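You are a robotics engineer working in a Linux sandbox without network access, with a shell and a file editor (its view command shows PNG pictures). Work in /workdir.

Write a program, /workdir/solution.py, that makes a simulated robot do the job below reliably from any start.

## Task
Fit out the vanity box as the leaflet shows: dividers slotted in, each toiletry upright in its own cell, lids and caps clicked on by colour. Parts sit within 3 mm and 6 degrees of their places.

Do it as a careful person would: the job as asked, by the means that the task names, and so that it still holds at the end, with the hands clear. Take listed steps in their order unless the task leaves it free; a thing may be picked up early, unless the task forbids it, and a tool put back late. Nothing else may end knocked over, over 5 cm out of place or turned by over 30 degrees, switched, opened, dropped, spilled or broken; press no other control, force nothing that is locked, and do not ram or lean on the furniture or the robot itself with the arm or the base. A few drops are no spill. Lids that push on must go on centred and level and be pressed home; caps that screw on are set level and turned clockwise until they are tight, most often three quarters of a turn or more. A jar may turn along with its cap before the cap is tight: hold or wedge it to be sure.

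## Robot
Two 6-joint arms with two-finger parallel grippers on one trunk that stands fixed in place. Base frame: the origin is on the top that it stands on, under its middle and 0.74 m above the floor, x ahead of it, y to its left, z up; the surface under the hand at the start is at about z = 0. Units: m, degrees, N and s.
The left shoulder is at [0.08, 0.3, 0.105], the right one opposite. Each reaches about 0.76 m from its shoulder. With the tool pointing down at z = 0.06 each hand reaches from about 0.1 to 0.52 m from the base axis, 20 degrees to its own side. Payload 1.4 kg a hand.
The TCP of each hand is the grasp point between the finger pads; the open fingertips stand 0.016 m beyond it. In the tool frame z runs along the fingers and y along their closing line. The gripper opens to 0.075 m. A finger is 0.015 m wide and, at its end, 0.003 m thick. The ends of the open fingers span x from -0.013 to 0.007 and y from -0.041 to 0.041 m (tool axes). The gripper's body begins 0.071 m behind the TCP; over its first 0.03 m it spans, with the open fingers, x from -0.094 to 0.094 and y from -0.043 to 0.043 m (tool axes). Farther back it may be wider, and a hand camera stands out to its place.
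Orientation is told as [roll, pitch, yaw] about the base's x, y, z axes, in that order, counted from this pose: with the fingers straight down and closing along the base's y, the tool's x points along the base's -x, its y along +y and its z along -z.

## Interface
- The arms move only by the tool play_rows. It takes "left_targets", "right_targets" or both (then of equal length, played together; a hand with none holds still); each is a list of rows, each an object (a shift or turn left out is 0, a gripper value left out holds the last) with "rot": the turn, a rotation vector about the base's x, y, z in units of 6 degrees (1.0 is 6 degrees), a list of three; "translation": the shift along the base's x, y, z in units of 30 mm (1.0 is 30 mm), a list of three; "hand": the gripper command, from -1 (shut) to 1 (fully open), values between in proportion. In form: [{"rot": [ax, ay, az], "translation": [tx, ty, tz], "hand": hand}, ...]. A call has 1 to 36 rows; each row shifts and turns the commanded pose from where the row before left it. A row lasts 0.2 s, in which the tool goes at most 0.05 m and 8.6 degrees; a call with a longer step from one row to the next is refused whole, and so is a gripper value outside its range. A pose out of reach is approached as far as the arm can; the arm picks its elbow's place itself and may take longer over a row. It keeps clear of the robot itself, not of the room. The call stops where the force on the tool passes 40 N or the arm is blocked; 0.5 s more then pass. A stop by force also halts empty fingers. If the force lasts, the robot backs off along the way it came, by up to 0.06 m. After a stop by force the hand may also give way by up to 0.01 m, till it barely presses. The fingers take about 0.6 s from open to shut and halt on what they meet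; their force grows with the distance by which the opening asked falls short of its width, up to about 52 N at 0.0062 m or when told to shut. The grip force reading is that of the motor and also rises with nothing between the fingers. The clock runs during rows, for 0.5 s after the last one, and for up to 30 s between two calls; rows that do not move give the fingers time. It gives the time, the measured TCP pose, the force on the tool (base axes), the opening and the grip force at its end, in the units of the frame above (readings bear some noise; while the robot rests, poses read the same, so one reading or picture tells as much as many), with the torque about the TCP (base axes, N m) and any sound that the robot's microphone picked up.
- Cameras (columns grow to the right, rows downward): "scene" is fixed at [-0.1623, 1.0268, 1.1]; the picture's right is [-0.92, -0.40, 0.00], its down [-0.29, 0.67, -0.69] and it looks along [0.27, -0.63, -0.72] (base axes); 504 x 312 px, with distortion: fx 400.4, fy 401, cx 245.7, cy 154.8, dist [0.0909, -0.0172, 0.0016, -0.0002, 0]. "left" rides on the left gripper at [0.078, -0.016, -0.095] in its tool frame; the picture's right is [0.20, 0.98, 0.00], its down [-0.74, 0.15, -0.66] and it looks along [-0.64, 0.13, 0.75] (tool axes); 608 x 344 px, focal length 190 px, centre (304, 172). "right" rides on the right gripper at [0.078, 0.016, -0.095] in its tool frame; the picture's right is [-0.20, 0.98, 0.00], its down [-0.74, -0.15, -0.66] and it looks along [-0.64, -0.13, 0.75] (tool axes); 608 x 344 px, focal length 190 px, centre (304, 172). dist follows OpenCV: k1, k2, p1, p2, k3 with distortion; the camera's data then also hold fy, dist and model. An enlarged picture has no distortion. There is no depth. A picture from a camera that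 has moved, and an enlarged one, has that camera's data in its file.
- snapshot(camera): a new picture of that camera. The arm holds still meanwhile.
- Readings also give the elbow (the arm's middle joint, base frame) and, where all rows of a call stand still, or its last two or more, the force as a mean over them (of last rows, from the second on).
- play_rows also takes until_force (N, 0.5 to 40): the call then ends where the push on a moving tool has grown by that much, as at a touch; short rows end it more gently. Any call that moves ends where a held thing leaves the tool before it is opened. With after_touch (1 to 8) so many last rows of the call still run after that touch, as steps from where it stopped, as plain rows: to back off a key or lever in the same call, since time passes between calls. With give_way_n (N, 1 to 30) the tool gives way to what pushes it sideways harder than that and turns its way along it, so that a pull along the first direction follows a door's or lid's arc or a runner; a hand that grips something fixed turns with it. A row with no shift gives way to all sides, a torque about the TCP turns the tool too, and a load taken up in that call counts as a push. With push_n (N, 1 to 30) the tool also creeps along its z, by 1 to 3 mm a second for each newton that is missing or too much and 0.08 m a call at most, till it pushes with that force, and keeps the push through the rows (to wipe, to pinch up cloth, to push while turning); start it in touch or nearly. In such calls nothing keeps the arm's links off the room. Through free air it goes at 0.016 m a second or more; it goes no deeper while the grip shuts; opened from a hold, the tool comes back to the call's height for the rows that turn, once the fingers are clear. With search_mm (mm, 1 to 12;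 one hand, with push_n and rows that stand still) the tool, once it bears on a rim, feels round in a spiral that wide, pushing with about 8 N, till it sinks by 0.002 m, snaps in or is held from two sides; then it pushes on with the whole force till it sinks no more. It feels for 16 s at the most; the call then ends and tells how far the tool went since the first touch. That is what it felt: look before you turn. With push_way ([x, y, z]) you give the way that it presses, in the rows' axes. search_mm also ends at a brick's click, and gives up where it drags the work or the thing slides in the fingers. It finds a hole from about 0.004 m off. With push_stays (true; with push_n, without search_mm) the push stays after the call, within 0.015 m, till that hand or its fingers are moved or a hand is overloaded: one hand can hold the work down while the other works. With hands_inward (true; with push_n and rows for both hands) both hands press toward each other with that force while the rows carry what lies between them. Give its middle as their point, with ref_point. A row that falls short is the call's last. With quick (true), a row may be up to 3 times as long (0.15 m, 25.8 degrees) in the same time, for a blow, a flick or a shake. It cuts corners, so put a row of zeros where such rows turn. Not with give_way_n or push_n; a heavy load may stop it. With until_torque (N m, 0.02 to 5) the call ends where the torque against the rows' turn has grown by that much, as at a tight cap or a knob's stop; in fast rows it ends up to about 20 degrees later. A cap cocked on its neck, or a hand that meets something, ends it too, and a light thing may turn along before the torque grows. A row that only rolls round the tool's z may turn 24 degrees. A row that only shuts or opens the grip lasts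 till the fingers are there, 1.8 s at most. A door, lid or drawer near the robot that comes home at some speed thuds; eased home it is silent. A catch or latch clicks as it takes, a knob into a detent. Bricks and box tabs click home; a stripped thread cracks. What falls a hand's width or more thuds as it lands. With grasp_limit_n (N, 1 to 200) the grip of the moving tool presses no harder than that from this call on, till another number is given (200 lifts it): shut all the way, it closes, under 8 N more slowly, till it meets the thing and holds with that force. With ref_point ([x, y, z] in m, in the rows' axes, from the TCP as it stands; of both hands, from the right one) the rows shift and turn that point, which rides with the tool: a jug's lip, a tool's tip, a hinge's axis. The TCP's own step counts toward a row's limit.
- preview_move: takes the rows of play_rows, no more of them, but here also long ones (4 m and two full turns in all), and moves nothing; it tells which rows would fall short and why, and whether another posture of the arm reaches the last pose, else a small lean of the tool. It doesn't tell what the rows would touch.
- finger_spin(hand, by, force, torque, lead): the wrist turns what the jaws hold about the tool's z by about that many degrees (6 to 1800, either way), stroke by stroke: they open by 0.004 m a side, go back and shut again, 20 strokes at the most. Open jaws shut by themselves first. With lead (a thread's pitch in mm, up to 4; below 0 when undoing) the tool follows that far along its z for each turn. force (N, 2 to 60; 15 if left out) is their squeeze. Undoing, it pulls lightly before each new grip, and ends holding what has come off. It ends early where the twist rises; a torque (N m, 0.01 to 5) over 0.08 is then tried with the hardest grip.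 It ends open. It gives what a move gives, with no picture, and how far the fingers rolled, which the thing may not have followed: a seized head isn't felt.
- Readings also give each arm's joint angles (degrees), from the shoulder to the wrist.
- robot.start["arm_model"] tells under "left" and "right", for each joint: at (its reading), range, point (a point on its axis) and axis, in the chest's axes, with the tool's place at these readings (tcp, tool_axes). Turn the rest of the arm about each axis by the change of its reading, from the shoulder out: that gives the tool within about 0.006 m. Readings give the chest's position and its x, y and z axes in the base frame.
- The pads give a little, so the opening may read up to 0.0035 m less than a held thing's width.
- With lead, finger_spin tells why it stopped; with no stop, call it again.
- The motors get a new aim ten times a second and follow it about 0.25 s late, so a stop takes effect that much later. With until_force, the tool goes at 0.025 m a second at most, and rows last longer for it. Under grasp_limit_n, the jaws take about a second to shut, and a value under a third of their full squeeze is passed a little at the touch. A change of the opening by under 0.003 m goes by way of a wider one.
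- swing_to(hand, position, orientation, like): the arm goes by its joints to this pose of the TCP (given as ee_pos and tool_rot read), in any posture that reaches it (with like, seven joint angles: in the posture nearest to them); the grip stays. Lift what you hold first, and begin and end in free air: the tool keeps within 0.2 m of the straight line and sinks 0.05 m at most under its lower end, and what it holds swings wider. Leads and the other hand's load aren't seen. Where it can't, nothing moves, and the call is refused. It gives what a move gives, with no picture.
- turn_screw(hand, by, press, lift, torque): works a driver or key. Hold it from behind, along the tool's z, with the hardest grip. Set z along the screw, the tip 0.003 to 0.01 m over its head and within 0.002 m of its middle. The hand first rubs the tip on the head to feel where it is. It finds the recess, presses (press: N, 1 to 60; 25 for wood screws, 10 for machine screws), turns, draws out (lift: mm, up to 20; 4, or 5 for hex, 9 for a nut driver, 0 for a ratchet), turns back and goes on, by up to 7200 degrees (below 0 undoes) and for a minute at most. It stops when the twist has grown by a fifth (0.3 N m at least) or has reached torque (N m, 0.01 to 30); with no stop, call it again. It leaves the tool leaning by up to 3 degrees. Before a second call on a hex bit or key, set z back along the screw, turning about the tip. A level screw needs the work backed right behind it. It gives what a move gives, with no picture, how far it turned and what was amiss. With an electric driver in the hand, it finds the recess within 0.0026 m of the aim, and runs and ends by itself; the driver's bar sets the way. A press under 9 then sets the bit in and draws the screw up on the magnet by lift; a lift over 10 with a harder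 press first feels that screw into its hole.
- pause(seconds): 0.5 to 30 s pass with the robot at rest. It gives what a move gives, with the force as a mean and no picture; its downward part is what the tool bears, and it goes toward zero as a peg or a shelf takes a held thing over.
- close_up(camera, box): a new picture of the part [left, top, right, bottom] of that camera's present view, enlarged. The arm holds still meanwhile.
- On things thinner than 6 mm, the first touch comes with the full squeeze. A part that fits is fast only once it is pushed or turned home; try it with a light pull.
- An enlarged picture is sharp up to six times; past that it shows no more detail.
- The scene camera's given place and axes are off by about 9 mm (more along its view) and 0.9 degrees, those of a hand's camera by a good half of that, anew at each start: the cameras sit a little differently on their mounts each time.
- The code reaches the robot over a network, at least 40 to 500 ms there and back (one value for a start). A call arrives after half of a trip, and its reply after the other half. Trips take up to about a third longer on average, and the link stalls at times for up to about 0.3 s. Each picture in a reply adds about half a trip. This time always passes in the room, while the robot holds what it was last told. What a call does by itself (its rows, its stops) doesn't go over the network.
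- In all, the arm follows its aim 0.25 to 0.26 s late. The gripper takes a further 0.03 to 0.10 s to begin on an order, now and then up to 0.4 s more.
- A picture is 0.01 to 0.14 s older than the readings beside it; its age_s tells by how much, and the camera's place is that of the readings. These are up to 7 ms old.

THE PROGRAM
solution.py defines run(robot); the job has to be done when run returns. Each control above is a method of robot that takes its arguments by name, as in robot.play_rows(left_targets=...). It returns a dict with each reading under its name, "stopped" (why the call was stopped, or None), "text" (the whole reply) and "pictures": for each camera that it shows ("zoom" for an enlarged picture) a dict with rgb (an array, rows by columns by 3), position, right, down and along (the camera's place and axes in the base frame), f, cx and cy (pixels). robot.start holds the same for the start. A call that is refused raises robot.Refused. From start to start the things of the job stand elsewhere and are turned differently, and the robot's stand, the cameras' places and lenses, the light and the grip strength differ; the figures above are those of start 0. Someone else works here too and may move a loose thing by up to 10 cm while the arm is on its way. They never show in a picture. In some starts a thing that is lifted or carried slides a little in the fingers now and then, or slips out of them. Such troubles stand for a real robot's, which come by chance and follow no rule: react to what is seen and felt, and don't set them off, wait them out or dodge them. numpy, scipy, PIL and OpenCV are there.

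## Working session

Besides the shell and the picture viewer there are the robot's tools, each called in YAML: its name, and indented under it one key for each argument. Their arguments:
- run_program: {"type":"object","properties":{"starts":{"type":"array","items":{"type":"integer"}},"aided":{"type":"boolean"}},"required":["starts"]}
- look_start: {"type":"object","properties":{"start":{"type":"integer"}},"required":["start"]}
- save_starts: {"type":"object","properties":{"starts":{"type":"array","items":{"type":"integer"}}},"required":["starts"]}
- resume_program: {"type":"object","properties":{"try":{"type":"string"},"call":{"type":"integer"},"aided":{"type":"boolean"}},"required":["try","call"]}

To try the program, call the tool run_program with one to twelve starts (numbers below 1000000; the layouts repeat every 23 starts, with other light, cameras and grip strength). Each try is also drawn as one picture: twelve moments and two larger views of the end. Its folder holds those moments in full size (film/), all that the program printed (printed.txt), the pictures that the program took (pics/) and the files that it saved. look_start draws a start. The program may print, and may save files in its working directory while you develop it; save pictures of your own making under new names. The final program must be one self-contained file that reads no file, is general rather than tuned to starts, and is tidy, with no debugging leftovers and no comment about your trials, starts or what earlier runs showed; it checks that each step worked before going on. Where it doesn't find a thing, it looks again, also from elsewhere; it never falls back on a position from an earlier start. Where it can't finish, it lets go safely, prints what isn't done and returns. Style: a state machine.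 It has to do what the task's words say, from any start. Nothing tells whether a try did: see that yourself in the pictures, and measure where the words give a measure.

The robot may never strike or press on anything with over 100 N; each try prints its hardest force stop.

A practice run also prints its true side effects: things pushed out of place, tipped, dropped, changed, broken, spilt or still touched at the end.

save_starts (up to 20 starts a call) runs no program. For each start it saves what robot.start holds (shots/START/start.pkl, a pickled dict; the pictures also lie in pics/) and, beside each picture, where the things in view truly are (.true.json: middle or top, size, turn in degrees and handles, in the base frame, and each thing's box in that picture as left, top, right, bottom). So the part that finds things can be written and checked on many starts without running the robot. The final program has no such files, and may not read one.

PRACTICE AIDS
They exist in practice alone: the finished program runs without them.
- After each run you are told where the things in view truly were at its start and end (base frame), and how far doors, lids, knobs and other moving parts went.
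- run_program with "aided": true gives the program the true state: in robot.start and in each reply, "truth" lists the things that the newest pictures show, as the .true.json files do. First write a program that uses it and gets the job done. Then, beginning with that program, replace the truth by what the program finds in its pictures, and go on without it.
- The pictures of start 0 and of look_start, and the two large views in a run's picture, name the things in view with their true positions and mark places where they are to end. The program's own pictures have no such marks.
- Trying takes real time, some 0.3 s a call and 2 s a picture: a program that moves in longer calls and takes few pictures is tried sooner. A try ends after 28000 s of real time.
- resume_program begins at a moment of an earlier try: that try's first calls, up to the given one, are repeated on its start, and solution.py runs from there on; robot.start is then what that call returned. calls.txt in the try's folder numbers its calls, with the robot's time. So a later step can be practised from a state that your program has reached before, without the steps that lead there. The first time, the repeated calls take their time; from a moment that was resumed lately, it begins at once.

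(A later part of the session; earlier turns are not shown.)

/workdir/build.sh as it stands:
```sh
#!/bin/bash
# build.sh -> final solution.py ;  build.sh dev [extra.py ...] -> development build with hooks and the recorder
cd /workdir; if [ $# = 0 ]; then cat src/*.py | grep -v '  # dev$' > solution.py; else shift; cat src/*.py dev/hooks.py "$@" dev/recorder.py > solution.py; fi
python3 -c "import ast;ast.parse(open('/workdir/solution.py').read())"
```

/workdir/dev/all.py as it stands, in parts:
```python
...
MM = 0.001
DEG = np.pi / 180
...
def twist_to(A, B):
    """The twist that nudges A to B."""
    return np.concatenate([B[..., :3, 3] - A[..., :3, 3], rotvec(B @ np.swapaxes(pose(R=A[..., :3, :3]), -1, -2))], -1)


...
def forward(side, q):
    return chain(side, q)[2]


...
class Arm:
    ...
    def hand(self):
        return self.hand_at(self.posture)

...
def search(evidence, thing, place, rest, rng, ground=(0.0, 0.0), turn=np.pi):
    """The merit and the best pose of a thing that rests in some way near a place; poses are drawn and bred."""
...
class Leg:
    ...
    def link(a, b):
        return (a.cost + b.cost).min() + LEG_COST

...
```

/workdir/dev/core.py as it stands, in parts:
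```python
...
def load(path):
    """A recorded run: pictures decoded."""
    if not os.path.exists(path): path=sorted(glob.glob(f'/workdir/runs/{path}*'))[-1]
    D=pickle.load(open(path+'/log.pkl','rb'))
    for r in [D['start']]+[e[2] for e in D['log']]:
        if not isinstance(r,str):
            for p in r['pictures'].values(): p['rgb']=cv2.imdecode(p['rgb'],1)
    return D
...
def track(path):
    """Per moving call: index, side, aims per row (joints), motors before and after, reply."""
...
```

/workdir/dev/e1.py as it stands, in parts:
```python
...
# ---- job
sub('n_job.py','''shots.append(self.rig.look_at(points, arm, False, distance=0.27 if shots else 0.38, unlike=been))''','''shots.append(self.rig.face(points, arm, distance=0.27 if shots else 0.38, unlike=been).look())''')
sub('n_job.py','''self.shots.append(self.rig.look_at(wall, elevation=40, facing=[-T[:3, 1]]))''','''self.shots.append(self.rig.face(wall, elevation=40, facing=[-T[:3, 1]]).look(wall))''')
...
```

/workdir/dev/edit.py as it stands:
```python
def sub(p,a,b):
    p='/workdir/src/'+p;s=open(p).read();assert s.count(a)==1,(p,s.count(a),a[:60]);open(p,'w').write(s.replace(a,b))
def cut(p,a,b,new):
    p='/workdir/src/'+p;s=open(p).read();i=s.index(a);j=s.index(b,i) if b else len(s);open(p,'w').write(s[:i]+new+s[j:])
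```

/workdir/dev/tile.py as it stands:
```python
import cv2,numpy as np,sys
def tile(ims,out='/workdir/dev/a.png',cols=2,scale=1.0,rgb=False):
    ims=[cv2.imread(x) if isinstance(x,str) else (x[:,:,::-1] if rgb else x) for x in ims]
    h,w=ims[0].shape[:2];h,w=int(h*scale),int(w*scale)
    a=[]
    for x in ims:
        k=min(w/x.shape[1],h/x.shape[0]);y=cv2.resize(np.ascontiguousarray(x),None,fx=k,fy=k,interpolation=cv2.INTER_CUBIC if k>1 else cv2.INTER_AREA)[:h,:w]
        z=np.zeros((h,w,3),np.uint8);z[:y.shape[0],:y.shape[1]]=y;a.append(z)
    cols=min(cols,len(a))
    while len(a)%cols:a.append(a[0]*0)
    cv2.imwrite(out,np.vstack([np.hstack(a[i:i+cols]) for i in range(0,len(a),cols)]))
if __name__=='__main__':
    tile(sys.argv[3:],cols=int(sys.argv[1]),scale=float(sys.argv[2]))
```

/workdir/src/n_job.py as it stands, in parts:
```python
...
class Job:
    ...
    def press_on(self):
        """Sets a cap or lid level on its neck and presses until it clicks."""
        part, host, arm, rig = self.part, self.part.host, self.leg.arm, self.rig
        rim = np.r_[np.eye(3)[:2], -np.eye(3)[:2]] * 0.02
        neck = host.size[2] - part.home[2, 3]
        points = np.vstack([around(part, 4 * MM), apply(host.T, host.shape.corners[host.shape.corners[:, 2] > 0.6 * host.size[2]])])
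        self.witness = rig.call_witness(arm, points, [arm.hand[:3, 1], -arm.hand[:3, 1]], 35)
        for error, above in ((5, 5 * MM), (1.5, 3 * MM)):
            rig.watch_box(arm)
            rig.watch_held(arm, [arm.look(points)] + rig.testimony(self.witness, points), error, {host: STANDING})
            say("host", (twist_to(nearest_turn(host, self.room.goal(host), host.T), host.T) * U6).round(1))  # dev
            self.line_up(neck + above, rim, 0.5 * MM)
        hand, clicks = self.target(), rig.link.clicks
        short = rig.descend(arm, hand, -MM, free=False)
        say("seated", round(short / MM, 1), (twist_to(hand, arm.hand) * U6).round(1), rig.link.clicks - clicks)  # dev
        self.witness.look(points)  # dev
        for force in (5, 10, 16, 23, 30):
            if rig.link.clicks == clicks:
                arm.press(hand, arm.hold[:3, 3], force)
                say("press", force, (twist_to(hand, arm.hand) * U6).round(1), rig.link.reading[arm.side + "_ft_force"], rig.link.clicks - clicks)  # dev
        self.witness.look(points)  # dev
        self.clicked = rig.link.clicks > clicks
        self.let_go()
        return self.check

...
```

```bash
cd /workdir/dev && python3 - <<'EOT'
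from edit import *
sub('n_job.py','''            if rig.link.clicks == clicks:
''','''            if rig.link.clicks == clicks and arm.hand[2, 3] > hand[2, 3] - 6 * MM:
''')
EOT
cd .. && cat > dev/xa.py <<'EOT'
ATTEMPTS = 3
EOT
./build.sh dev dev/xa.py
```

```text
(no output)
```

run_program:
  starts: [1,14,20,22]
  aided: true

```text
start 1: the program ran to its end; ended at 488 s after 235 calls; force stops 4, the hardest at 49 N; side effects: none; picture: runs/021_start1/film.png
truly, at the start (base frame, m): vanity box middle [0.294, -0.012, 0.023], turned -93.0 degrees; long divider middle [0.163, 0.285, 0.025], turned -90.0 degrees; short divider middle [0.263, 0.285, 0.025], turned -90.0 degrees; long divider middle [0.213, 0.285, 0.025], turned -90.0 degrees; short divider middle [0.313, 0.285, 0.025], turned -90.0 degrees; rose water bottle middle [0.125, 0.492, 0.042], turned 111.0 degrees; hair oil bottle middle [0.356, 0.376, 0.055], turned 111.0 degrees; talc tin middle [0.098, 0.102, 0.051], turned -125.0 degrees; cotton bud tub middle [0.437, -0.11, 0.04], turned 9.0 degrees; sandal soap carton middle [0.476, -0.298, 0.037], turned -101.0 degrees; henna carton middle [0.377, -0.226, 0.046], turned 70.0 degrees; cold cream pot middle [0.076, -0.068, 0.028], turned 92.0 degrees; balm pot middle [0.063, -0.465, 0.028], turned 111.0 degrees; face clay pot middle [0.564, -0.356, 0.028], turned 74.0 degrees; rose water cap middle [0.268, -0.412, 0.018], turned -54.0 degrees; hair oil cap middle [0.224, -0.251, 0.018], turned -36.0 degrees
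truly, at the end (base frame, m): vanity box middle [0.294, -0.012, 0.023], turned -93.0 degrees; long divider middle [0.179, 0.271, 0.025], turned -89.0 degrees; short divider middle [0.279, 0.273, 0.025], turned -89.0 degrees; long divider middle [0.229, 0.272, 0.025], turned -89.0 degrees; short divider middle [0.331, 0.273, 0.025], turned -89.0 degrees; rose water bottle middle [0.125, 0.492, 0.042], turned 111.0 degrees; hair oil bottle middle [0.37, 0.366, 0.055], turned 112.0 degrees; talc tin middle [0.098, 0.102, 0.051], turned -125.0 degrees; cotton bud tub middle [0.437, -0.11, 0.04], turned 9.0 degrees; sandal soap carton middle [0.476, -0.298, 0.037], turned -101.0 degrees; henna carton middle [0.377, -0.226, 0.046], turned 70.0 degrees; cold cream pot middle [0.076, -0.068, 0.028], turned 92.0 degrees; balm pot middle [0.063, -0.465, 0.028], turned 111.0 degrees; face clay pot middle [0.564, -0.356, 0.028], turned 74.0 degrees; rose water cap middle [0.268, -0.412, 0.018], turned -54.0 degrees; hair oil cap middle [0.224, -0.251, 0.018], turned -36.0 degrees
h, talc tin: no grip leads to its place
approach, talc tin: no grip leads to its place
approach, talc tin: no grip leads to its place
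approach, cotton bud tub: no grip leads to its place
approach, cotton bud tub: no grip leads to its place
approach, cotton bud tub: no grip leads to its place
approach, sandal soap carton: no grip leads to its place
approach, sandal soap carton: no grip leads to its place
approach, sandal soap carton: no grip leads to its place
approach, henna carton: no grip leads to its place
approach, henna carton: no grip leads to its place
approach, henna carton: no grip leads to its place
approach, cold cream pot: no grip leads to its place
   [206] stopped: stopped in row 9 (left hand): the force on the tool passed its limit at 40 N (the readings are from after the stop); the commanded pose is now the mea
recover, cold cream pot: stopped in row 9 (left hand): the force on the tool passed its limit at 40 N (the readings are from after the stop); the commanded pose is now the measured one
   [208] stopped: stopped in row 6 (left hand): the force on the tool passed its limit at 40 N (the readings are from after the stop); the commanded pose is now the mea
recover, cold cream pot: stopped in row 6 (left hand): the force on the tool passed its limit at 40 N (the readings are from after the stop); the commanded pose is now the measured one
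   [210] stopped: stopped in row 7 (left hand): the force on the tool passed its limit at 40 N (the readings are from after the stop); the commanded pose is now the mea
recover, cold cream pot: stopped in row 7 (left hand): the force on the tool passed its limit at 40 N (the readings are from after the stop); the commanded pose is now the measured one
recover, cold cream pot: something holds the hand back
approach, cold cream pot: no grip leads to its place
approach, cold cream pot: no grip leads to its place
approach, balm pot: no grip leads to its place
approach, balm pot: no grip leads to its place
approach, balm pot: no grip leads to its place
approach, face clay pot: no grip leads to its place
approach, face clay pot: no grip leads to its place
approach, face clay pot: no grip leads to its place
Not done: long divider, long divider, short divider, short divider, rose water bottle, hair oil bottle, talc tin, hair oil cap, rose water cap, cotton bud tub, sandal soap carton, henna carton, cold cream pot, balm pot, face clay pot, cold cream lid, balm lid, face clay lid
calls 235 pics 39 real 621 cpu 120

start 14: the program ran to its end; ended at 521 s after 247 calls; force stops 0; side effects: vanity rose is still touched; picture: runs/021_start14/film.png
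truly, at the start (base frame, m): vanity box middle [0.347, -0.164, 0.023], turned 175.0 degrees; long divider middle [0.201, 0.147, 0.025], turned -91.0 degrees; short divider middle [0.301, 0.145, 0.025], turned -91.0 degrees; long divider middle [0.251, 0.146, 0.025], turned -91.0 degrees; short divider middle [0.351, 0.144, 0.025], turned -91.0 degrees; rose water bottle middle [0.644, 0.18, 0.042], turned -97.0 degrees; hair oil bottle middle [0.326, -0.022, 0.047], turned 89.0 degrees; talc tin middle [0.161, -0.096, 0.051], turned -105.0 degrees; cotton bud tub middle [0.461, -0.345, 0.048], turned 32.0 degrees; sandal soap carton middle [0.488, -0.585, 0.041], turned 24.0 degrees; henna carton middle [0.558, -0.385, 0.038], turned -60.0 degrees; cold cream pot middle [0.412, -0.62, 0.032], turned 87.0 degrees; balm pot middle [0.148, -0.268, 0.028], turned 105.0 degrees; face clay pot middle [0.225, -0.538, 0.036], turned -129.0 degrees; rose water cap middle [0.366, -0.694, 0.01], turned 166.0 degrees; hair oil cap middle [0.335, -0.483, 0.018], turned 95.0 degrees
truly, at the end (base frame, m): vanity box middle [0.347, -0.164, 0.023], turned 175.0 degrees; long divider middle [0.345, -0.193, 0.027], turned 175.0 degrees; short divider middle [0.379, -0.167, 0.027], turned -95.0 degrees; long divider middle [0.349, -0.136, 0.027], turned 175.0 degrees; short divider middle [0.316, -0.162, 0.027], turned -95.0 degrees; rose water bottle middle [0.402, -0.228, 0.088], turned -136.0 degrees; hair oil bottle middle [0.326, -0.022, 0.047], turned 89.0 degrees; talc tin middle [0.161, -0.096, 0.051], turned -105.0 degrees; cotton bud tub middle [0.461, -0.345, 0.048], turned 32.0 degrees; sandal soap carton middle [0.488, -0.585, 0.041], turned 24.0 degrees; henna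 carton middle [0.558, -0.385, 0.038], turned -60.0 degrees; cold cream pot middle [0.412, -0.62, 0.032], turned 87.0 degrees; balm pot middle [0.148, -0.268, 0.028], turned 105.0 degrees; face clay pot middle [0.225, -0.538, 0.036], turned -129.0 degrees; rose water cap middle [0.366, -0.694, 0.01], turned 166.0 degrees; hair oil cap middle [0.335, -0.483, 0.018], turned 95.0 degrees
grasp, rose water bottle: the fingers do not get round it
stand_in, rose water bottle: the part does not show in the fingers
stand_in, rose water bottle: it does not go into its cell
stand_in, rose water bottle: the part does not show in the fingers
calls 247 pics 84 real 741 cpu 76

start 20: the program did not end by itself; ended at 186 s after 60 calls; force stops 0; side effects: none; picture: runs/021_start20/film.png
truly, at the start (base frame, m): vanity box middle [0.291, 0.172, 0.023], turned -90.0 degrees; long divider middle [0.213, 0.435, 0.025], turned -90.0 degrees; short divider middle [0.313, 0.435, 0.025], turned -90.0 degrees; long divider middle [0.263, 0.435, 0.025], turned -90.0 degrees; short divider middle [0.363, 0.435, 0.025], turned -90.0 degrees; rose water bottle middle [0.589, 0.496, 0.042], turned -163.0 degrees; hair oil bottle middle [0.145, 0.528, 0.047], turned -15.0 degrees; talc tin middle [0.478, 0.095, 0.051], turned 171.0 degrees; cotton bud tub middle [0.1, 0.111, 0.04], turned 94.0 degrees; sandal soap carton middle [0.445, -0.272, 0.041], turned 148.0 degrees; henna carton middle [0.305, -0.065, 0.046], turned -20.0 degrees; cold cream pot middle [0.489, -0.191, 0.036], turned -48.0 degrees; balm pot middle [0.252, -0.335, 0.028], turned -79.0 degrees; face clay pot middle [0.34, -0.173, 0.036], turned 43.0 degrees; rose water cap middle [0.267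, -0.256, 0.018], turned 54.0 degrees; hair oil cap middle [0.262, -0.18, 0.018], turned 109.0 degrees
truly, at the end (base frame, m): vanity box middle [0.291, 0.172, 0.023], turned -90.0 degrees; long divider middle [0.213, 0.435, 0.025], turned -90.0 degrees; short divider middle [0.313, 0.435, 0.025], turned -90.0 degrees; long divider middle [0.263, 0.435, 0.025], turned -90.0 degrees; short divider middle [0.363, 0.435, 0.025], turned -90.0 degrees; rose water bottle middle [0.589, 0.496, 0.042], turned -163.0 degrees; hair oil bottle middle [0.145, 0.528, 0.047], turned -15.0 degrees; talc tin middle [0.478, 0.095, 0.051], turned 171.0 degrees; cotton bud tub middle [0.1, 0.111, 0.04], turned 94.0 degrees; sandal soap carton middle [0.445, -0.272, 0.041], turned 148.0 degrees; henna carton middle [0.305, -0.065, 0.046], turned -20.0 degrees; cold cream pot middle [0.489, -0.191, 0.036], turned -48.0 degrees; balm pot middle [0.252, -0.335, 0.028], turned -79.0 degrees; face clay pot middle [0.34, -0.173, 0.036], turned 43.0 degrees; rose water cap middle [0.267, -0.256, 0.018], turned 54.0 degrees; hair oil cap middle [0.262, -0.18, 0.018], turned 109.0 degrees

start 22: the program ran to its end; ended at 643 s after 310 calls; force stops 0; side effects: vanity rose is still touched; picture: runs/021_start22/film.png
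truly, at the start (base frame, m): vanity box middle [0.312, -0.186, 0.023], turned -59.0 degrees; long divider middle [0.15, 0.112, 0.025], turned -92.0 degrees; short divider middle [0.25, 0.109, 0.025], turned -92.0 degrees; long divider middle [0.2, 0.11, 0.025], turned -92.0 degrees; short divider middle [0.3, 0.107, 0.025], turned -92.0 degrees; rose water bottle middle [0.557, 0.081, 0.042], turned 86.0 degrees; hair oil bottle middle [0.359, 0.011, 0.055], turned -52.0 degrees; talc tin middle [0.394, 0.185, 0.059], turned 9.0 degrees; cotton bud tub middle [0.432, -0.47, 0.048], turned -29.0 degrees; sandal soap carton middle [0.482, -0.59, 0.037], turned -6.0 degrees; henna carton middle [0.507, -0.66, 0.038], turned 179.0 degrees; cold cream pot middle [0.407, -0.748, 0.028], turned 92.0 degrees; balm pot middle [0.29, -0.418, 0.036], turned 114.0 degrees; face clay pot middle [0.068, -0.565, 0.028], turned 154.0 degrees; rose water cap middle [0.273, -0.58, 0.018], turned -51.0 degrees; hair oil cap middle [0.265, -0.494, 0.018], turned 87.0 degrees
truly, at the end (base frame, m): vanity box middle [0.312, -0.186, 0.023], turned -59.0 degrees; long divider middle [0.336, -0.171, 0.027], turned 121.0 degrees; short divider middle [0.296, -0.158, 0.027], turned -149.0 degrees; long divider middle [0.288, -0.2, 0.027], turned 121.0 degrees; short divider middle [0.328, -0.212, 0.027], turned -149.0 degrees; rose water bottle middle [0.318, -0.078, 0.115], turned 129.0 degrees; hair oil bottle middle [0.359, 0.011, 0.055], turned -52.0 degrees; talc tin middle [0.394, 0.185, 0.059], turned 9.0 degrees; cotton bud tub middle [0.432, -0.47, 0.048], turned -29.0 degrees; sandal soap carton middle [0.482, -0.59, 0.037], turned -6.0 degrees; henna carton middle [0.507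, -0.66, 0.038], turned 179.0 degrees; cold cream pot middle [0.407, -0.748, 0.028], turned 92.0 degrees; balm pot middle [0.29, -0.418, 0.036], turned 114.0 degrees; face clay pot middle [0.068, -0.565, 0.028], turned 154.0 degrees; rose water cap middle [0.273, -0.58, 0.018], turned -51.0 degrees; hair oil cap middle [0.265, -0.494, 0.018], turned 87.0 degrees
slot_in, long divider: something holds the hand back
slot_in, short divider: it sticks in its slots
approach, rose water bottle: something holds the hand back
stand_in, rose water bottle: the part does not show in the fingers
stand_in, rose water bottle: the part does not show in the fingers
recover, rose water bottle: something holds the hand back
recover, rose water bottle: something holds the hand back
recover, rose water bottle: something holds the hand back
stand_in, rose water bottle: the part does not show in the fingers
calls 310 pics 94 real 930 cpu 94
```

```bash
cd /workdir/runs; ls 021_start20; cat 021_start20/printed.txt | tail -5; tail -3 021_start20/calls.txt | cut -c1-300; tail -3 021_start20/say.txt; echo; echo ---- 1; head -12 021_start1/printed.txt | cut -c1-250; sed -n 5,40p 021_start1/say.txt | cut -c1-200
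```

```text
calls.txt
film
film.png
pics
printed.txt
say.txt
solution.py
58 152.3 s play_rows
59 170.1 s pause
60 185.6 s pause
[60] == orient t=186
[60] == choose t=186
[60] == approach t=186
---- 1
   [86] stopped: stopped in row 33 (left hand): the arm was blocked (arm near the robot's body); the commanded pose is now the measured one
approach, long divider: stopped in row 33 (left hand): the arm was blocked (arm near the robot's body); the commanded pose is now the measured one
grasp, long divider: something holds the hand back
grasp, long divider: the fingers do not get round it
grasp, long divider: the fingers do not get round it
grasp, long divider: the fingers do not get round it
seek, long divider: something holds the hand back
recover, long divider: something holds the hand back
   [129] stopped: stopped in row 2 (left hand): the force on the tool passed its limit at 49 N (the readings are from after the stop); the commanded pose is now the mea
recover, long divider: stopped in row 2 (left hand): the force on the tool passed its limit at 49 N (the readings are from after the stop); the commanded pose is now the measured one
approach, short divider: no grip leads to its place
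approach, short divider: no grip leads to its place
[62] == survey t=189
[83] survey []
[83] == orient t=256
[85] == choose t=268
[85] == approach t=268
[85] long divider left final [4.8 1.4 1.2] lean 8 [-2.  0. 32.]
[86] == recover t=275
[88] == choose t=278
[88] == approach t=278
[88] long divider left final [4.8 1.4 1.2] lean 8 [-2.  0. 32.]
[90] recognise ['0.94/720/0.18/t1']
[90] off plan [-0.3  1.1  0.8 -0.   1.2 -0.2]
[90] == grasp t=279
[92] == recover t=284
[95] == choose t=286
[95] == approach t=286
[95] long divider left final [4.8 1.4 1.2] lean 8 [-2.  0. 32.]
[97] recognise ['0.90/648/0.14/t1']
[97] off plan [ 0.6 -0.1  0.7 -0.2 -0.1 -0. ]
[97] == grasp t=289
[99] == recover t=295
[102] == choose t=299
[102] == approach t=299
[102] long divider left final [4.4 1.2 1.2] lean 8 [-2.  0. 32.]
[104] recognise ['0.98/600/0.14/t1']
[104] off plan [ 2.1  1.8  2.2  0.3  0.1 -0.2]
[104] == grasp t=301
[106] == recover t=305
[109] == choose t=309
[109] == approach t=309
[109] long divider left final [4.4 1.2 1.2] lean 8 [-2.  0. 32.]
[111] recognise ['0.97/500/0.15/t1']
[111] off plan [ 0.1 -1.   2.5 -0.1 -0.1 -0.2]
[111] == grasp t=311
[113] == recover t=315
[116] == choose t=318
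```

```bash
cd /workdir/runs; sed -n 6,400p 021_start14/say.txt | grep -v register | cut -c1-170
```

```text
[63] == choose t=210
[63] == approach t=210
[63] long divider right final [4.5 1.2 1.2] lean 8 [-2.  0. 32.]
[65] recognise ['0.94/682/0.12/t1']
[65] off plan [ 0.4 -2.1 -1.4 -0.2  0.2  0.1]
[65] == grasp t=223
[69] grasp miss [-0.6 -0.   0.3  0.1 -0.6  0. ] opening 23
[70] width -0.7
[71] == carry t=233
[72] == slot_in t=239
[76] held ['0.79/1542'] [ 0.1 -0.1  1.3  0.2  0.2  0.5]
[82] line up 41 [ 0.  -0.2  0.7  0.8 -0.3  0.1]
[84] held ['0.81/1442'] [ 0.2  0.   0.1 -0.   0.   0. ]
[86] line up 40 [-0.3  0.5 -0.1  1.1 -0.5 -0.1]
[88] held ['0.81/810'] [-0.5 -0.5 -0.9  0.3 -0.2  0.2]
[88] lowered 26 [28.3 28.2] [-0.3  0.3 27.3  0.2  0.2  0.2]
[90] held ['0.80/788'] [ 0.2 -0.2 -0.4  0.2  0.  -0.1]
[90] lowered 12 [14.7 14.3] [ 0.3  0.8 13.2  0.2  0.1  0.2]
[93] held ['0.69/752'] [-0.5  0.   0.1 -0.1  0.1  0.1]
[93] lowered -2 [0.7 0.9] [-0.5  0.2 -0.5  0.1  0.2  0.2]
[96] == check t=270
[101] inspect ['0.71/2453']
[101] check True [-0.  -0.3  0.7 -0.2 -0.1  0.1] TRUE [-0.5  0.6  0.5]
[101] == choose t=271
[101] == approach t=271
[101] long divider right final [4.7 1.2 1.2] lean 16 [-3.  0. 32.]
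[104] recognise ['0.94/682/0.16/t1']
[104] off plan [-0.1 -2.1 -1.5 -0.1  0.2  0.1]
[104] == grasp t=285
[107] grasp miss [-0.2 -0.5  0.4  0.1 -0.3 -0.2] opening 23
[108] width -0.7
[109] == carry t=294
[110] == slot_in t=300
[114] held ['0.85/2163'] [ 0.9 -0.1 -1.2  0.4  0.7  0.6]
[117] line up 41 [ 0.1  0.  -1.2  0.1 -0.1  0.1]
[119] held ['0.79/2044'] [ 0.1  0.  -0.   0.   0.1 -0. ]
[119] line up 40 [ 0.1 -0.2  0.  -0.  -0.   0.1]
[121] held ['0.79/1302'] [ 0.  -0.  -0.2  0.  -0.2 -0.1]
[121] lowered 26 [29.5 28.7] [-0.3 -0.2 29.   0.2 -0.1 -0.1]
[123] held ['0.67/1238'] [-0.1 -0.1 -0.1 -0.1 -0.   0. ]
[123] lowered 12 [14.5 13.3] [-0.4  0.  13.6  0.1 -0.2 -0. ]
[126] held ['0.67/1170'] [-0.8  0.1 -0.  -0.   0.1  0.2]
[126] lowered -2 [0.2 0.3] [-1.1  0.1 -0.3 -0.1  0.1  0. ]
[129] == check t=327
[134] inspect ['0.70/2801']
[134] check True [-0.2  0.1  0.2 -0.3  0.  -0.1] TRUE [0.4 0.4 0.5]
[134] == choose t=328
[134] == approach t=328
[134] short divider right final [4.9 1.2 1.4] lean 16 [-3.  0. 32.]
[137] recognise ['0.94/658/0.13/t0']
[137] off plan [-2.  -1.7 -1.2 -0.4  0.7 -0. ]
[137] == grasp t=341
[141] grasp miss [-0.9 -0.1 -0.5  0.5 -0.4  0.4] opening 23
[142] width -0.7
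[143] == carry t=352
[144] == slot_in t=357
[148] held ['0.80/1598'] [ 0.1 -0.1  0.3  0.  -0.4  0.3]
[149] line up 41 [ 0.1 -0.1  0.8  0.3 -0.1  0.1]
[151] held ['0.72/1588'] [-0.3 -0.  -0.3  0.1  0.1  0.1]
[155] line up 40 [ 0.1 -0.   0.6  0.1 -0.2  0. ]
[157] held ['0.76/865'] [ 0.2 -0.2 -0.1  0.2 -0.3 -0.1]
[157] lowered 26 [29.2 26.5] [-0.7  0.1 27.8  0.1 -0.3  0.1]
[159] held ['0.64/780'] [-0.4 -0.   1.2  0.1  0.4  0.2]
[159] lowered 12 [14.  12.3] [-0.2 -0.5 14.1  0.1 -0.2  0. ]
[162] held ['0.65/705'] [-0.5 -0.3 -1.1  0.3 -0.1 -0.2]
[162] lowered -2 [ 0.7 -0.1] [-0.4 -0.8  0.1 -0.2  0.1 -0.1]
[165] == check t=385
[170] inspect ['0.71/1672']
[170] check True [-0.2 -0.1  0.3 -0.2 -0.  -0. ] TRUE [-0.6  0.2  0.5]
[170] == choose t=386
[170] == approach t=386
[170] short divider right final [5.6 1.2 1.4] lean 25 [-5.  0. 31.]
[173] recognise ['0.93/662/0.14/t0']
[173] off plan [-3.1 -2.  -2.4 -0.2  0.4  0.1]
[173] == grasp t=397
[176] grasp miss [ 0.6 -0.3  0.2 -0.3 -0.3 -0.2] opening 17
[177] width -0.7
[178] == carry t=406
[179] == slot_in t=411
[183] held ['0.79/1826'] [-1.2 -0.1 -0.8  0.4 -0.   0.1]
[185] line up 41 [-0.1  0.4  0.4  0.1  0.1 -0.2]
[187] held ['0.74/1820'] [ 0.1  0.1  0.  -0.1  0.  -0. ]
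[189] line up 40 [ 0.2 -0.  -0.8 -0.2  0.2  0.1]
[191] held ['0.77/962'] [ 0.1 -0.2  0.1  0.2 -0.3 -0.3]
[191] lowered 26 [27.1 25.8] [-0.2 -0.4 26.6 -0.2  0.3 -0.1]
[193] held ['0.68/849'] [ 0.2  0.1 -0.1  0.1  0.  -0.1]
[193] lowered 12 [11.8 10.2] [-0.4 -0.1 11.1 -0.   0.3 -0. ]
[196] held ['0.56/708'] [-0.6 -0.2 -0.8  0.5 -0.  -0.1]
[196] lowered -2 [1.2 0.1] [-0.9 -1.  -0.2 -0.2  0.3 -0.1]
[199] == check t=438
[204] inspect ['0.61/1743']
[204] check True [-0.3  0.  -0.1 -0.6  0.  -0.1] TRUE [-0.4  0.7  0.5]
[204] == choose t=439
[204] == approach t=439
[204] rose water bottle left final [8.3 1.8 1.5] lean 45 [-8.  0. 48.]
[207] recognise ['0.68/913/0.19/t4', '0.38/860/0.04/t1', '0.68/911/0.25/t3', '0.40/300/0.18/t94']
[207] off plan [ 0.5 -1.5  2.6 -0.5 -2.2 -0. ]
[207] == grasp t=453
[209] == recover t=459
[211] == choose t=462
[211] == approach t=462
[211] rose water bottle left final [8.3 1.6 1.5] lean 45 [-8.  0. 48.]
[213] recognise ['0.63/930/0.24/t3', '0.61/932/0.30/t3', '0.64/928/0.40/t3', '0.31/342/0.25/t87', '0.36/935/0.23/t178']
[213] off plan [-0.4  1.8  1.5  0.   0.4  0. ]
[213] == grasp t=466
[218] grasp miss [ 0.7  0.4 -2.3  0.  -0.2 -0.1] opening 61
[219] width -0.9
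[220] == carry t=477
[221] == stand_in t=484
[223] held ['0.54/722'] [ 3.2 -0.1 -0.   0.3  4.2 -0.4]
[226] line up 40 [-0.2 -0.2 -0.1 -0.1 -0.2 -0.3]
[230] held ['0.20/392'] [ 1.3 -0.2 -0.4 -0.  -0.4  0. ]
[230] == recover t=494
[231] == carry t=498
[232] == stand_in t=500
[234] held ['0.50/732'] [-0.2  0.   0.2  0.  -0.3 -0. ]
[235] line up 40 [ 0.4  0.8 -0.9  0.1 -0.1  0.1]
[236] == recover t=505
[238] == carry t=508
[239] == stand_in t=510
[241] held ['0.56/720'] [ 0.  -0.   0.   0.   0.1  0. ]
[242] line up 40 [-0.7 -0.5  0.5  0.1  0.1 -0. ]
[246] held ['0.17/375'] [ 1.5 -0.1 -1.3 -0.   1.1  0.1]
[246] == recover t=517
```

```bash
cd /workdir/runs; ls -l --time-style=full-iso 021_start20 021_start20/pics | awk '{print $7,$9}' | tail -75 | sort | tail -14; for d in 016_start*; do echo $d; tail -2 $d/calls.txt; tail -1 $d/printed.txt | cut -c1-100; ls -l --time-style=full-iso $d | awk '{print $7,$9}' | tr '\n' ' '; echo; done; free -m; dmesg 2>/dev/null | tail -3
```

```text
00:00:00.000000000 068_right.png
00:00:00.000000000 070_right.json
00:00:00.000000000 070_right.png
00:00:00.000000000 073_right.json
00:00:00.000000000 073_right.png
00:00:00.000000000 075_right.json
00:00:00.000000000 075_right.png
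00:00:00.000000000 calls.txt
00:00:00.000000000 film.png
21:55:08.204335842 solution.py
21:55:08.788658043 printed.txt
21:57:53.715296392 pics
21:59:15.244738200 say.txt
21:59:29.505073064 film
016_start0
60 164.4 s snapshot
61 169.2 s play_rows
  00:00:00.000000000 calls.txt 20:46:22.644863344 film 00:00:00.000000000 film.png 20:37:27.696475944 pics 20:34:05.804828119 printed.txt 20:46:06.282781877 say.txt 20:34:05.290269956 solution.py 
016_start1
59 148.1 s snapshot
60 152.8 s play_rows
  00:00:00.000000000 calls.txt 20:45:16.284860172 film 00:00:00.000000000 film.png 20:37:11.034709027 pics 20:34:06.188828137 printed.txt 20:35:49.910473812 say.txt 20:34:05.653306717 solution.py 
016_start13
216 554.1 s play_rows
217 554.7 s close_up
calls 217 pics 69 real 1209 cpu 126
  00:00:00.000000000 calls.txt 20:55:21.424889101 film 00:00:00.000000000 film.png 20:54:39.532887099 log.pkl 20:54:38.564887052 pics 20:54:38.844887066 printed.txt 20:54:39.539727968 say.txt 20:34:28.684050746 solution.py 
016_start20
252 525.1 s snapshot
253 525.7 s close_up
calls 253 pics 82 real 1330 cpu 134
  00:00:00.000000000 calls.txt 20:57:00.216893824 film 00:00:00.000000000 film.png 20:56:17.216891769 log.pkl 20:56:16.368891728 pics 20:56:16.492891734 printed.txt 20:56:17.222997928 say.txt 20:34:05.374068691 solution.py 
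016_start3
58 145.5 s snapshot
59 150.4 s play_rows
  00:00:00.000000000 calls.txt 20:43:02.284853766 film 00:00:00.000000000 film.png 20:37:05.851727953 pics 20:34:05.635570921 printed.txt 20:35:52.789124412 say.txt 20:34:05.060343814 solution.py 
016_start8
317 962.9 s play_rows
318 965.9 s play_rows
calls 378 pics 72 real 1695 cpu 241
  00:00:00.000000000 calls.txt 21:03:31.244912518 film 00:00:00.000000000 film.png 21:02:45.352910324 log.pkl 20:55:59.100890902 pics 21:02:44.632910289 printed.txt 21:02:45.360013606 say.txt 20:34:28.159695744 solution.py 
               total        used        free      shared  buff/cache   available
Mem:            3984         340        3601          13         263        3644
Swap:              0           0           0
```

```bash
cd /workdir/dev; cat > j6.py <<'EOT'
from core import *
tr=track(sys.argv[1]);a,b=int(sys.argv[2]),int(sys.argv[3])
for i,side,A,q0,q1,rep in tr:
    if a<=i<=b:
        print(i,side[0],len(A)-1,'aim',(A[-1]/DEG).round(1),'lag',((A[-1]-q1)/DEG).round(1),'cart',(twist_to(forward(side,q1),forward(side,A[-1]))[:3]/MM).round(1),'F',rep[side+'_ft_force'],'w',rep[side+'_width'])
        t=rep['text'].split('t: ')[0].strip()
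        if len(t)>60: print('    ',t[:420])
EOT
python3 j6.py 021_start1 84 130
```

```text
84 l 12 aim [ 67.8 -40.3 140.4  27.9  93.2  60.2] lag [ 0.4  0.1  0.5 -0.4  0.3  0.3] cart [-1.2 -0.5 -2.9] F [3.0, -0.2, 1.0] w 0.0043
86 l 35 aim [ 18.  -45.3 128.9  86.7  80.8 -72.6] lag [-1.5  3.   2.9  1.8 -0.6 -5.9] cart [ -7.4   5.1 -18.9] F [-1.0, 1.3, -2.6] w 0.0749
87 l 1 aim [ 19.5 -48.3 126.   85.   81.4 -66.7] lag [ 0.2  0.   0.  -0.   0.2  0.2] cart [ 0.   0.  -0.1] F [-1.0, 1.5, -3.3] w 0.0749
88 l 5 aim [ 20.4 -50.9 124.   86.2  82.  -65.7] lag [ 0.1 -0.6 -0.1  0.5  0.4  0.1] cart [-2.   1.6  0.7] F [1.4, 1.5, -3.4] w 0.0749
89 l 6 aim [ 17.8 -45.3 129.5  86.4  81.1 -72.8] lag [-0.5  4.4  2.8  0.5 -0.6 -2.2] cart [ -4.6   1.  -20. ] F [0.3, 1.2, 0.6] w 0.0749
91 l 1 aim [ 17.8 -45.3 129.5  86.4  81.1 -72.8] lag [-0.5  4.4  2.8  0.4 -0.5 -2.2] cart [ -4.3   1.3 -19.8] F [-0.2, 0.3, 2.0] w 0.0233
92 l 18 aim [ 17.  -36.9 149.9  67.9  80.6 -74.4] lag [-0.1  6.7  9.2 -9.2  0.3 -1.4] cart [ -5.1   2.8 -49.7] F [1.6, -0.8, 1.9] w 0.0233
93 l 1 aim [ 16.8 -42.4 141.9  77.1  80.2 -74.2] lag [ 0.9  3.3  9.  -5.8  0.1 -0.7] cart [ -6.2   0.5 -44.2] F [0.6, 1.3, -3.3] w 0.0233
94 l 1 aim [ 16.8 -42.4 141.9  77.1  80.2 -74.2] lag [ 1.4  3.1  9.  -5.8  0.2 -0.3] cart [ -6.6  -0.1 -44. ] F [-0.9, -2.3, -2.3] w 0.0233
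95 l 8 aim [ 16.2 -50.9 128.8  86.   80.6 -73.9] lag [ 1.3 -5.3  3.3 -0.9  0.5  0.1] cart [-7.7  1.3 -7.8] F [-1.3, -0.6, -2.5] w 0.0233
96 l 9 aim [ 17.6 -45.7 130.1  85.7  81.4 -74.6] lag [ 0.5 -4.7  4.5 -1.4  0.7 -1. ] cart [ -7.8   3.7 -13.2] F [-0.2, 2.0, 3.3] w 0.0748
98 l 1 aim [ 17.6 -45.7 130.1  85.7  81.4 -74.6] lag [ 0.1 -4.7  4.5 -1.5  0.6 -1.3] cart [ -7.1   4.2 -12.9] F [1.4, 1.9, 1.8] w 0.023
99 l 19 aim [ 17.2 -39.4 150.   67.   81.1 -74.1] lag [ 0.3 -4.7  4.5 -1.9  0.5 -1.3] cart [ -6.5   3.2 -12.4] F [0.6, 1.3, 2.5] w 0.023
100 l 1 aim [ 17.2 -35.9 146.7  67.7  80.9 -74. ] lag [ 0.1 -4.6  3.5 -1.7  0.3 -1.4] cart [-3.5  2.1 -7.3] F [-2.0, 2.1, -4.1] w 0.023
101 l 1 aim [ 17.2 -35.9 146.7  67.7  80.9 -74. ] lag [-0.  -4.6  3.4 -1.6  0.2 -1.5] cart [-3.8  2.3 -7.2] F [-1.9, 2.8, -2.6] w 0.023
102 l 7 aim [ 16.7 -32.  132.4  79.9  81.  -74.7] lag [-0.2 -4.5  3.6 -1.9  0.4 -1.8] cart [-4.4  3.4 -7.2] F [-1.7, -0.8, -2.7] w 0.023
103 l 6 aim [ 11.5 -27.6 134.2  70.9  81.7 -80.1] lag [-0.9 -3.9  4.9 -3.   0.4 -2.6] cart [ -5.4   5.2 -12.1] F [0.2, -0.1, 1.5] w 0.0748
105 l 1 aim [ 11.5 -27.6 134.2  70.9  81.7 -80.1] lag [-0.8 -4.   4.9 -3.   0.4 -2.2] cart [ -5.8   4.9 -11.9] F [-0.1, -1.6, 2.4] w 0.0233
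106 l 9 aim [ 10.9 -25.4 143.4  59.9  81.4 -80.1] lag [-0.4 -3.6  5.2 -3.8  0.2 -1.6] cart [ -6.1   3.  -13.7] F [-0.5, 0.3, 1.5] w 0.0233
107 l 1 aim [ 10.7 -23.1 139.4  62.4  81.2 -79.7] lag [-0.3 -3.6  3.9 -2.7  0.  -1.7] cart [-4.   2.1 -7.8] F [-5.1, 0.2, -3.4] w 0.0233
108 l 1 aim [ 10.7 -23.1 139.4  62.4  81.2 -79.7] lag [-0.4 -3.7  4.  -2.8  0.1 -1.7] cart [-4.   2.4 -7.7] F [-3.0, 1.0, -1.8] w 0.0233
109 l 8 aim [  9.9 -21.4 125.1  76.3  81.2 -79.9] lag [-0.6 -3.9  4.2 -2.7  0.  -2.1] cart [-5.1  3.2 -7.8] F [-1.3, -0.3, -1.9] w 0.0233
110 l 5 aim [ 11.2 -27.6 134.   70.8  81.4 -80.8] lag [-0.5 -4.9  5.3 -3.2  0.2 -2.5] cart [ -6.    3.5 -11.3] F [2.6, 0.6, 3.3] w 0.0749
112 l 1 aim [ 11.2 -27.6 134.   70.8  81.4 -80.8] lag [-0.5 -4.8  5.2 -3.2  0.2 -2.4] cart [ -5.9   3.6 -11.2] F [2.3, 0.7, 2.2] w 0.0229
113 l 9 aim [ 11.3 -25.6 143.5  59.8  81.3 -80. ] lag [-0.3 -4.1  5.2 -3.5  0.1 -1.6] cart [ -6.6   2.7 -12.2] F [0.6, 0.2, 2.2] w 0.0229
114 l 1 aim [ 11.  -22.6 139.5  62.1  81.2 -79.5] lag [-0.5 -4.   4.2 -2.7 -0.  -1.7] cart [-5.   2.5 -7.7] F [-4.8, -1.2, -2.4] w 0.0229
115 l 1 aim [ 11.  -22.6 139.5  62.1  81.2 -79.5] lag [-0.5 -3.9  4.2 -2.8 -0.  -1.6] cart [-4.9  2.6 -7.8] F [-3.5, 0.3, -2.3] w 0.0229
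116 l 8 aim [ 10.5 -20.9 125.   75.9  81.2 -79.8] lag [-0.5 -4.3  4.2 -2.9  0.1 -1.7] cart [-4.4  2.8 -6.8] F [-0.9, -1.4, -1.6] w 0.0229
117 l 5 aim [ 11.6 -27.7 134.1  70.7  81.4 -80.6] lag [-0.3 -4.9  5.1 -3.1  0.2 -2.3] cart [ -5.9   2.7 -10.8] F [2.4, 2.1, 2.1] w 0.075
119 l 2 aim [  9.1 -17.6 127.6  74.7  79.7 -82.5] lag [-0.9 -3.5  4.1 -2.9 -0.5 -2.3] cart [-4.   2.  -8.6] F [-3.3, -0.4, -1.9] w 0.075
121 l 13 aim [-19.6 -38.2 116.8  80.2  80.6 -93.4] lag [-29.5 -25.3   3.7  -6.8   0.6 -13.8] cart [-13.9  90.7  56. ] F [0.7, -1.1, -2.1] w 0.075
122 l 14 aim [-16.1 -29.9 112.2  80.5  86.3 -77.8] lag [-28.5 -21.    0.   -6.7   7.8   1.8] cart [ -7.4 111.6  63.5] F [-2.8, 1.7, -1.8] w 0.075
123 l 26 aim [ 45.6 -13.9 103.1  78.6  88.7  39.3] lag [ 26.8 -13.3  -7.4  -8.7  13.6 122.3] cart [ -50.1 -116.4   74.7] F [-4.2, 1.6, -2.7] w 0.075
124 l 36 aim [ -0.2 -31.  109.6  84.3  80.7  15.3] lag [-18.7 -31.   -1.   -3.    5.2 102.7] cart [-42.6  22.5  94.6] F [-1.2, -0.6, -0.3] w 0.075
125 l 15 aim [ -9.4 -42.8 122.   76.8  83.5  68.7] lag [ -5.  -32.4  -2.8  12.5  29.3 119.2] cart [-43.9  19.7  93.9] F [0.4, -0.6, 2.0] w 0.075
126 l 15 aim [ -5.  -11.6 126.   63.2  54.1 -51.7] lag [-18.3 -16.2   4.1  -4.3 -18.1  64.9] cart [-22.6  15.3  58.2] F [-0.3, 1.1, 4.0] w 0.0748
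127 l 1 aim [ -5.  -11.6 126.   63.2  54.1 -51.7] lag [-18.3 -16.2   4.2  -4.3 -18.   65. ] cart [-22.6  15.3  58.2] F [-0.9, 1.8, 4.3] w 0.0749
128 l 16 aim [  13.3    0.6  113.1   78.4   71.5 -117.2] lag [-0.3 -4.2 -8.8 11.  -0.8 -0.2] cart [ 4.8 -2.4 54.5] F [2.5, 1.8, 5.2] w 0.0747
129 l 2 aim [  12.9    3.6  123.    66.2   72.2 -118.1] lag [-0.5 -0.4  0.3 -2.8  0.  -1.2] cart [11.8 -0.8 -1.3] F [-0.7, 0.8, 5.7] w 0.0748
130 l 1 aim [  13.5    4.   122.8   69.    72.2 -117. ] lag [ 0.   0.1 -0.1  0.3  0.   0. ] cart [-0.9  0.1  0.1] F [-0.5, 0.9, 6.0] w 0.0748
```

```bash
cd /workdir/dev; python3 - <<'EOT'
from core import *
D=pickle.load(open('/workdir/runs/021_start1/log.pkl','rb'))
for i in (86,89,92,121):
    print(i,D['log'][i-1][2]['text'][:900].replace('\n',' | '));print([k for k in D['log'][i-1][2]])
import collections,re
C=collections.Counter()
for f in glob.glob('/workdir/runs/*/log.pkl'):
    if not re.search('/(01[2-9]|02.)_',f): continue
    for n,k,r,_ in pickle.load(open(f,'rb'))['log']:
        if isinstance(r,str): C['REF '+re.sub(r'[-\d.]+','#',r)[:150]]+=1;continue
        for l in r['text'].split('\n'):
            if not re.match(r'(left|right)_[a-z_ ]+:|t: |chest|truth',l): C[re.sub(r'[-\d.]+','#',l)[:230]]+=1
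for l,c in C.most_common(40): print(c,l)
EOT
```

```text
86 t: 275.3 | left_ee_pos: [0.1644, 0.2792, 0.1539] | left_tool_rot: [13.0, -14.4, -89.2] | left_ft_force: [-1.0, 1.3, -2.6] | left_wrist_torque: [-0.02, -0.01, -0.02] | left_width: 0.0749 | left_grip_force: 0.0 | left_joint angles: [19.2, -48.3, 0.0, 125.7, 85.2, 81.3, -66.9] | left_elbow: [-0.1069, 0.358, 0.2809] | right_ee_pos: [0.2165, -0.3069, 0.2263] | right_tool_rot: [-3.9, -37.2, 2.5] | right_ft_force: [0.0, -0.1, 0.2] | right_wrist_torque: [0.03, 0.05, -0.01] | right_width: 0.0034 | right_grip_force: 0.0 | right_joint angles: [0.9, -42.9, 0.0, 111.4, 74.3, 92.9, -1.3] | right_elbow: [-0.0999, -0.302, 0.298] | left joints allow a turn about the tool's z of: [30.0, -140.0] | chest position: [-0.0, 0.0001, 0.105] | chest axes: [[1.0, 0.0, 0.0], [0.0, 1.0, 0.0], [0.0, 0.0, 1.0]] | stops so far: 1 | stopped in row 33 (left hand): the arm was blocked (arm near the robot's body); the commanded pose is now the measured one
['stopped', 'text', 't', 'left_ee_pos', 'left_tool_rot', 'left_ft_force', 'left_wrist_torque', 'left_width', 'left_grip_force', 'left_joint angles', 'left_elbow', 'right_ee_pos', 'right_tool_rot', 'right_ft_force', 'right_wrist_torque', 'right_width', 'right_grip_force', 'right_joint angles', 'right_elbow', "left joints allow a turn about the tool's z of", 'chest position', 'chest axes', 'stops so far', 'stopped in row 33 (left hand)', 'truth', 'pictures']
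89 t: 279.3 | left_ee_pos: [0.1616, 0.2844, 0.1525] | left_tool_rot: [13.8, -13.2, -91.8] | left_ft_force: [0.3, 1.2, 0.6] | left_wrist_torque: [-0.04, -0.06, -0.03] | left_width: 0.0749 | left_grip_force: 0.1 | left_joint angles: [18.2, -49.7, 0.0, 126.4, 86.1, 81.6, -70.7] | left_elbow: [-0.1119, 0.3569, 0.2761] | left hand out of reach, approached as far as the arm can: row 2 (row 2: the arm would meet the robot's body; short by 0.006 m and 2.0 degrees) | right_ee_pos: [0.2165, -0.3068, 0.2263] | right_tool_rot: [-3.9, -37.2, 2.5] | right_ft_force: [0.3, 0.7, 0.4] | right_wrist_torque: [-0.02, 0.01, 0.0] | right_width: 0.0034 | right_grip_force: 0.0 | right_joint angles: [0.9, -42.9, 0.0, 111.4, 74.3, 92.9, -1.3] | right_elbow: [-0.0999, -0.302, 0.298] | left joints allow a turn about the tool's z of: [10.0, -140.0] | chest position: [-0.0, 0.0001, 0.105] | chest axes: [[1.0, 0.0, 0.0], [0.0, 1.0, 0.0], [0.0, 0.0, 1.0]] | stops 
['stopped', 'text', 't', 'left_ee_pos', 'left_tool_rot', 'left_ft_force', 'left_wrist_torque', 'left_width', 'left_grip_force', 'left_joint angles', 'left_elbow', 'left hand out of reach, approached as far as the arm can', 'right_ee_pos', 'right_tool_rot', 'right_ft_force', 'right_wrist_torque', 'right_width', 'right_grip_force', 'right_joint angles', 'right_elbow', "left joints allow a turn about the tool's z of", 'chest position', 'chest axes', 'stops so far', 'truth', 'pictures']
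92 t: 284.1 | left_ee_pos: [0.1598, 0.2838, 0.0814] | left_tool_rot: [2.8, -10.9, -90.8] | left_ft_force: [1.6, -0.8, 1.9] | left_wrist_torque: [-0.02, 0.07, 0.03] | left_width: 0.0233 | left_grip_force: 0.1 | left_joint angles: [17.0, -43.6, 0.0, 140.5, 77.4, 80.4, -73.0] | left_elbow: [-0.095, 0.347, 0.2959] | left hand out of reach, approached as far as the arm can: row 14 (row 14: the arm would meet the robot's body; short by 0.009 m and 0.0 degrees) | right_ee_pos: [0.2165, -0.3068, 0.2263] | right_tool_rot: [-3.9, -37.2, 2.5] | right_ft_force: [1.4, 1.2, 0.6] | right_wrist_torque: [-0.02, 0.02, 0.03] | right_width: 0.0034 | right_grip_force: 0.1 | right_joint angles: [0.9, -42.9, 0.0, 111.4, 74.3, 92.9, -1.3] | right_elbow: [-0.0999, -0.302, 0.298] | left joints allow a turn about the tool's z of: [10.0, -40.0] | chest position: [-0.0, 0.0001, 0.105] | chest axes: [[1.0, 0.0, 0.0], [0.0, 1.0, 0.0], [0.0, 0.0, 1.0]] | stops so
['stopped', 'text', 't', 'left_ee_pos', 'left_tool_rot', 'left_ft_force', 'left_wrist_torque', 'left_width', 'left_grip_force', 'left_joint angles', 'left_elbow', 'left hand out of reach, approached as far as the arm can', 'right_ee_pos', 'right_tool_rot', 'right_ft_force', 'right_wrist_torque', 'right_width', 'right_grip_force', 'right_joint angles', 'right_elbow', "left joints allow a turn about the tool's z of", 'chest position', 'chest axes', 'stops so far', 'truth', 'pictures']
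121 t: 324.3 | left_ee_pos: [0.2342, 0.2836, 0.137] | left_tool_rot: [-8.9, -8.4, -88.3] | left_ft_force: [0.7, -1.1, -2.1] | left_wrist_torque: [0.0, -0.04, -0.05] | left_width: 0.075 | left_grip_force: 0.0 | left_joint angles: [10.0, -12.9, 0.0, 112.8, 87.2, 80.1, -79.6] | left_elbow: [0.022, 0.307, 0.3618] | left hand out of reach, approached as far as the arm can: row 4 (row 4: joint 4 at its end (1 is at the shoulder); short by 0.008 m and 2.0 degrees) | right_ee_pos: [0.2165, -0.3069, 0.2264] | right_tool_rot: [-3.8, -37.2, 2.5] | right_ft_force: [0.1, 0.8, 0.7] | right_wrist_torque: [-0.03, -0.01, 0.03] | right_width: 0.0034 | right_grip_force: 0.0 | right_joint angles: [0.9, -42.9, 0.0, 111.4, 74.3, 92.9, -1.3] | right_elbow: [-0.0999, -0.302, 0.298] | left joints allow a turn about the tool's z of: [0.0, -180.0] | chest position: [-0.0, 0.0001, 0.105] | chest axes: [[1.0, 0.0, 0.0], [0.0, 1.0, 0.0], [0.0, 0.0, 1.0]] | stops
['stopped', 'text', 't', 'left_ee_pos', 'left_tool_rot', 'left_ft_force', 'left_wrist_torque', 'left_width', 'left_grip_force', 'left_joint angles', 'left_elbow', 'left hand out of reach, approached as far as the arm can', 'right_ee_pos', 'right_tool_rot', 'right_ft_force', 'right_wrist_torque', 'right_width', 'right_grip_force', 'right_joint angles', 'right_elbow', "left joints allow a turn about the tool's z of", 'chest position', 'chest axes', 'stops so far', 'truth', 'pictures']
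1558 left joints allow a turn about the tool's z of: [#, #]
951 right joints allow a turn about the tool's z of: [#, #]
820 taken
307 # times; it has an f, cx and cy of its own
190 stops so far: #, the hardest at # N
60 REF row # steps farther than a row can; nothing moved
37 stops so far: #
21 left hand out of reach, approached as far as the arm can: row # (row #: joint # at its end (# is at the shoulder); short by # m and # degrees)
7 stopped in row # (left hand): the force on the tool passed its limit at # N (the readings are from after the stop); the commanded pose is now the measured one
4 right hand out of reach, approached as far as the arm can: row # (row #: the arm would meet the robot's body; short by # m and # degrees)
2 left hand out of reach, approached as far as the arm can: row # (row #: the arm would meet the other arm; short by # m and # degrees)
2 left hand out of reach, approached as far as the arm can: row # (row #: the arm can't take that pose from this posture; short by # m and # degrees)
2 left hand out of reach, approached as far as the arm can: row # (row #: the arm would meet the robot's body; short by # m and # degrees)
2 the left tool went since the first touch: [#, #, #]
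2 right hand out of reach, approached as far as the arm can: row # (row #: the arm can't take that pose from this posture; short by # m and # degrees)
1 right hand out of reach, approached as far as the arm can: row # (row #: the arm would meet the other arm; short by # m and # degrees)
1 stopped in row # (left hand): the arm was blocked (arm near the robot's body); the commanded pose is now the measured one
1 the right tool went since the first touch: [#, #, #]
```

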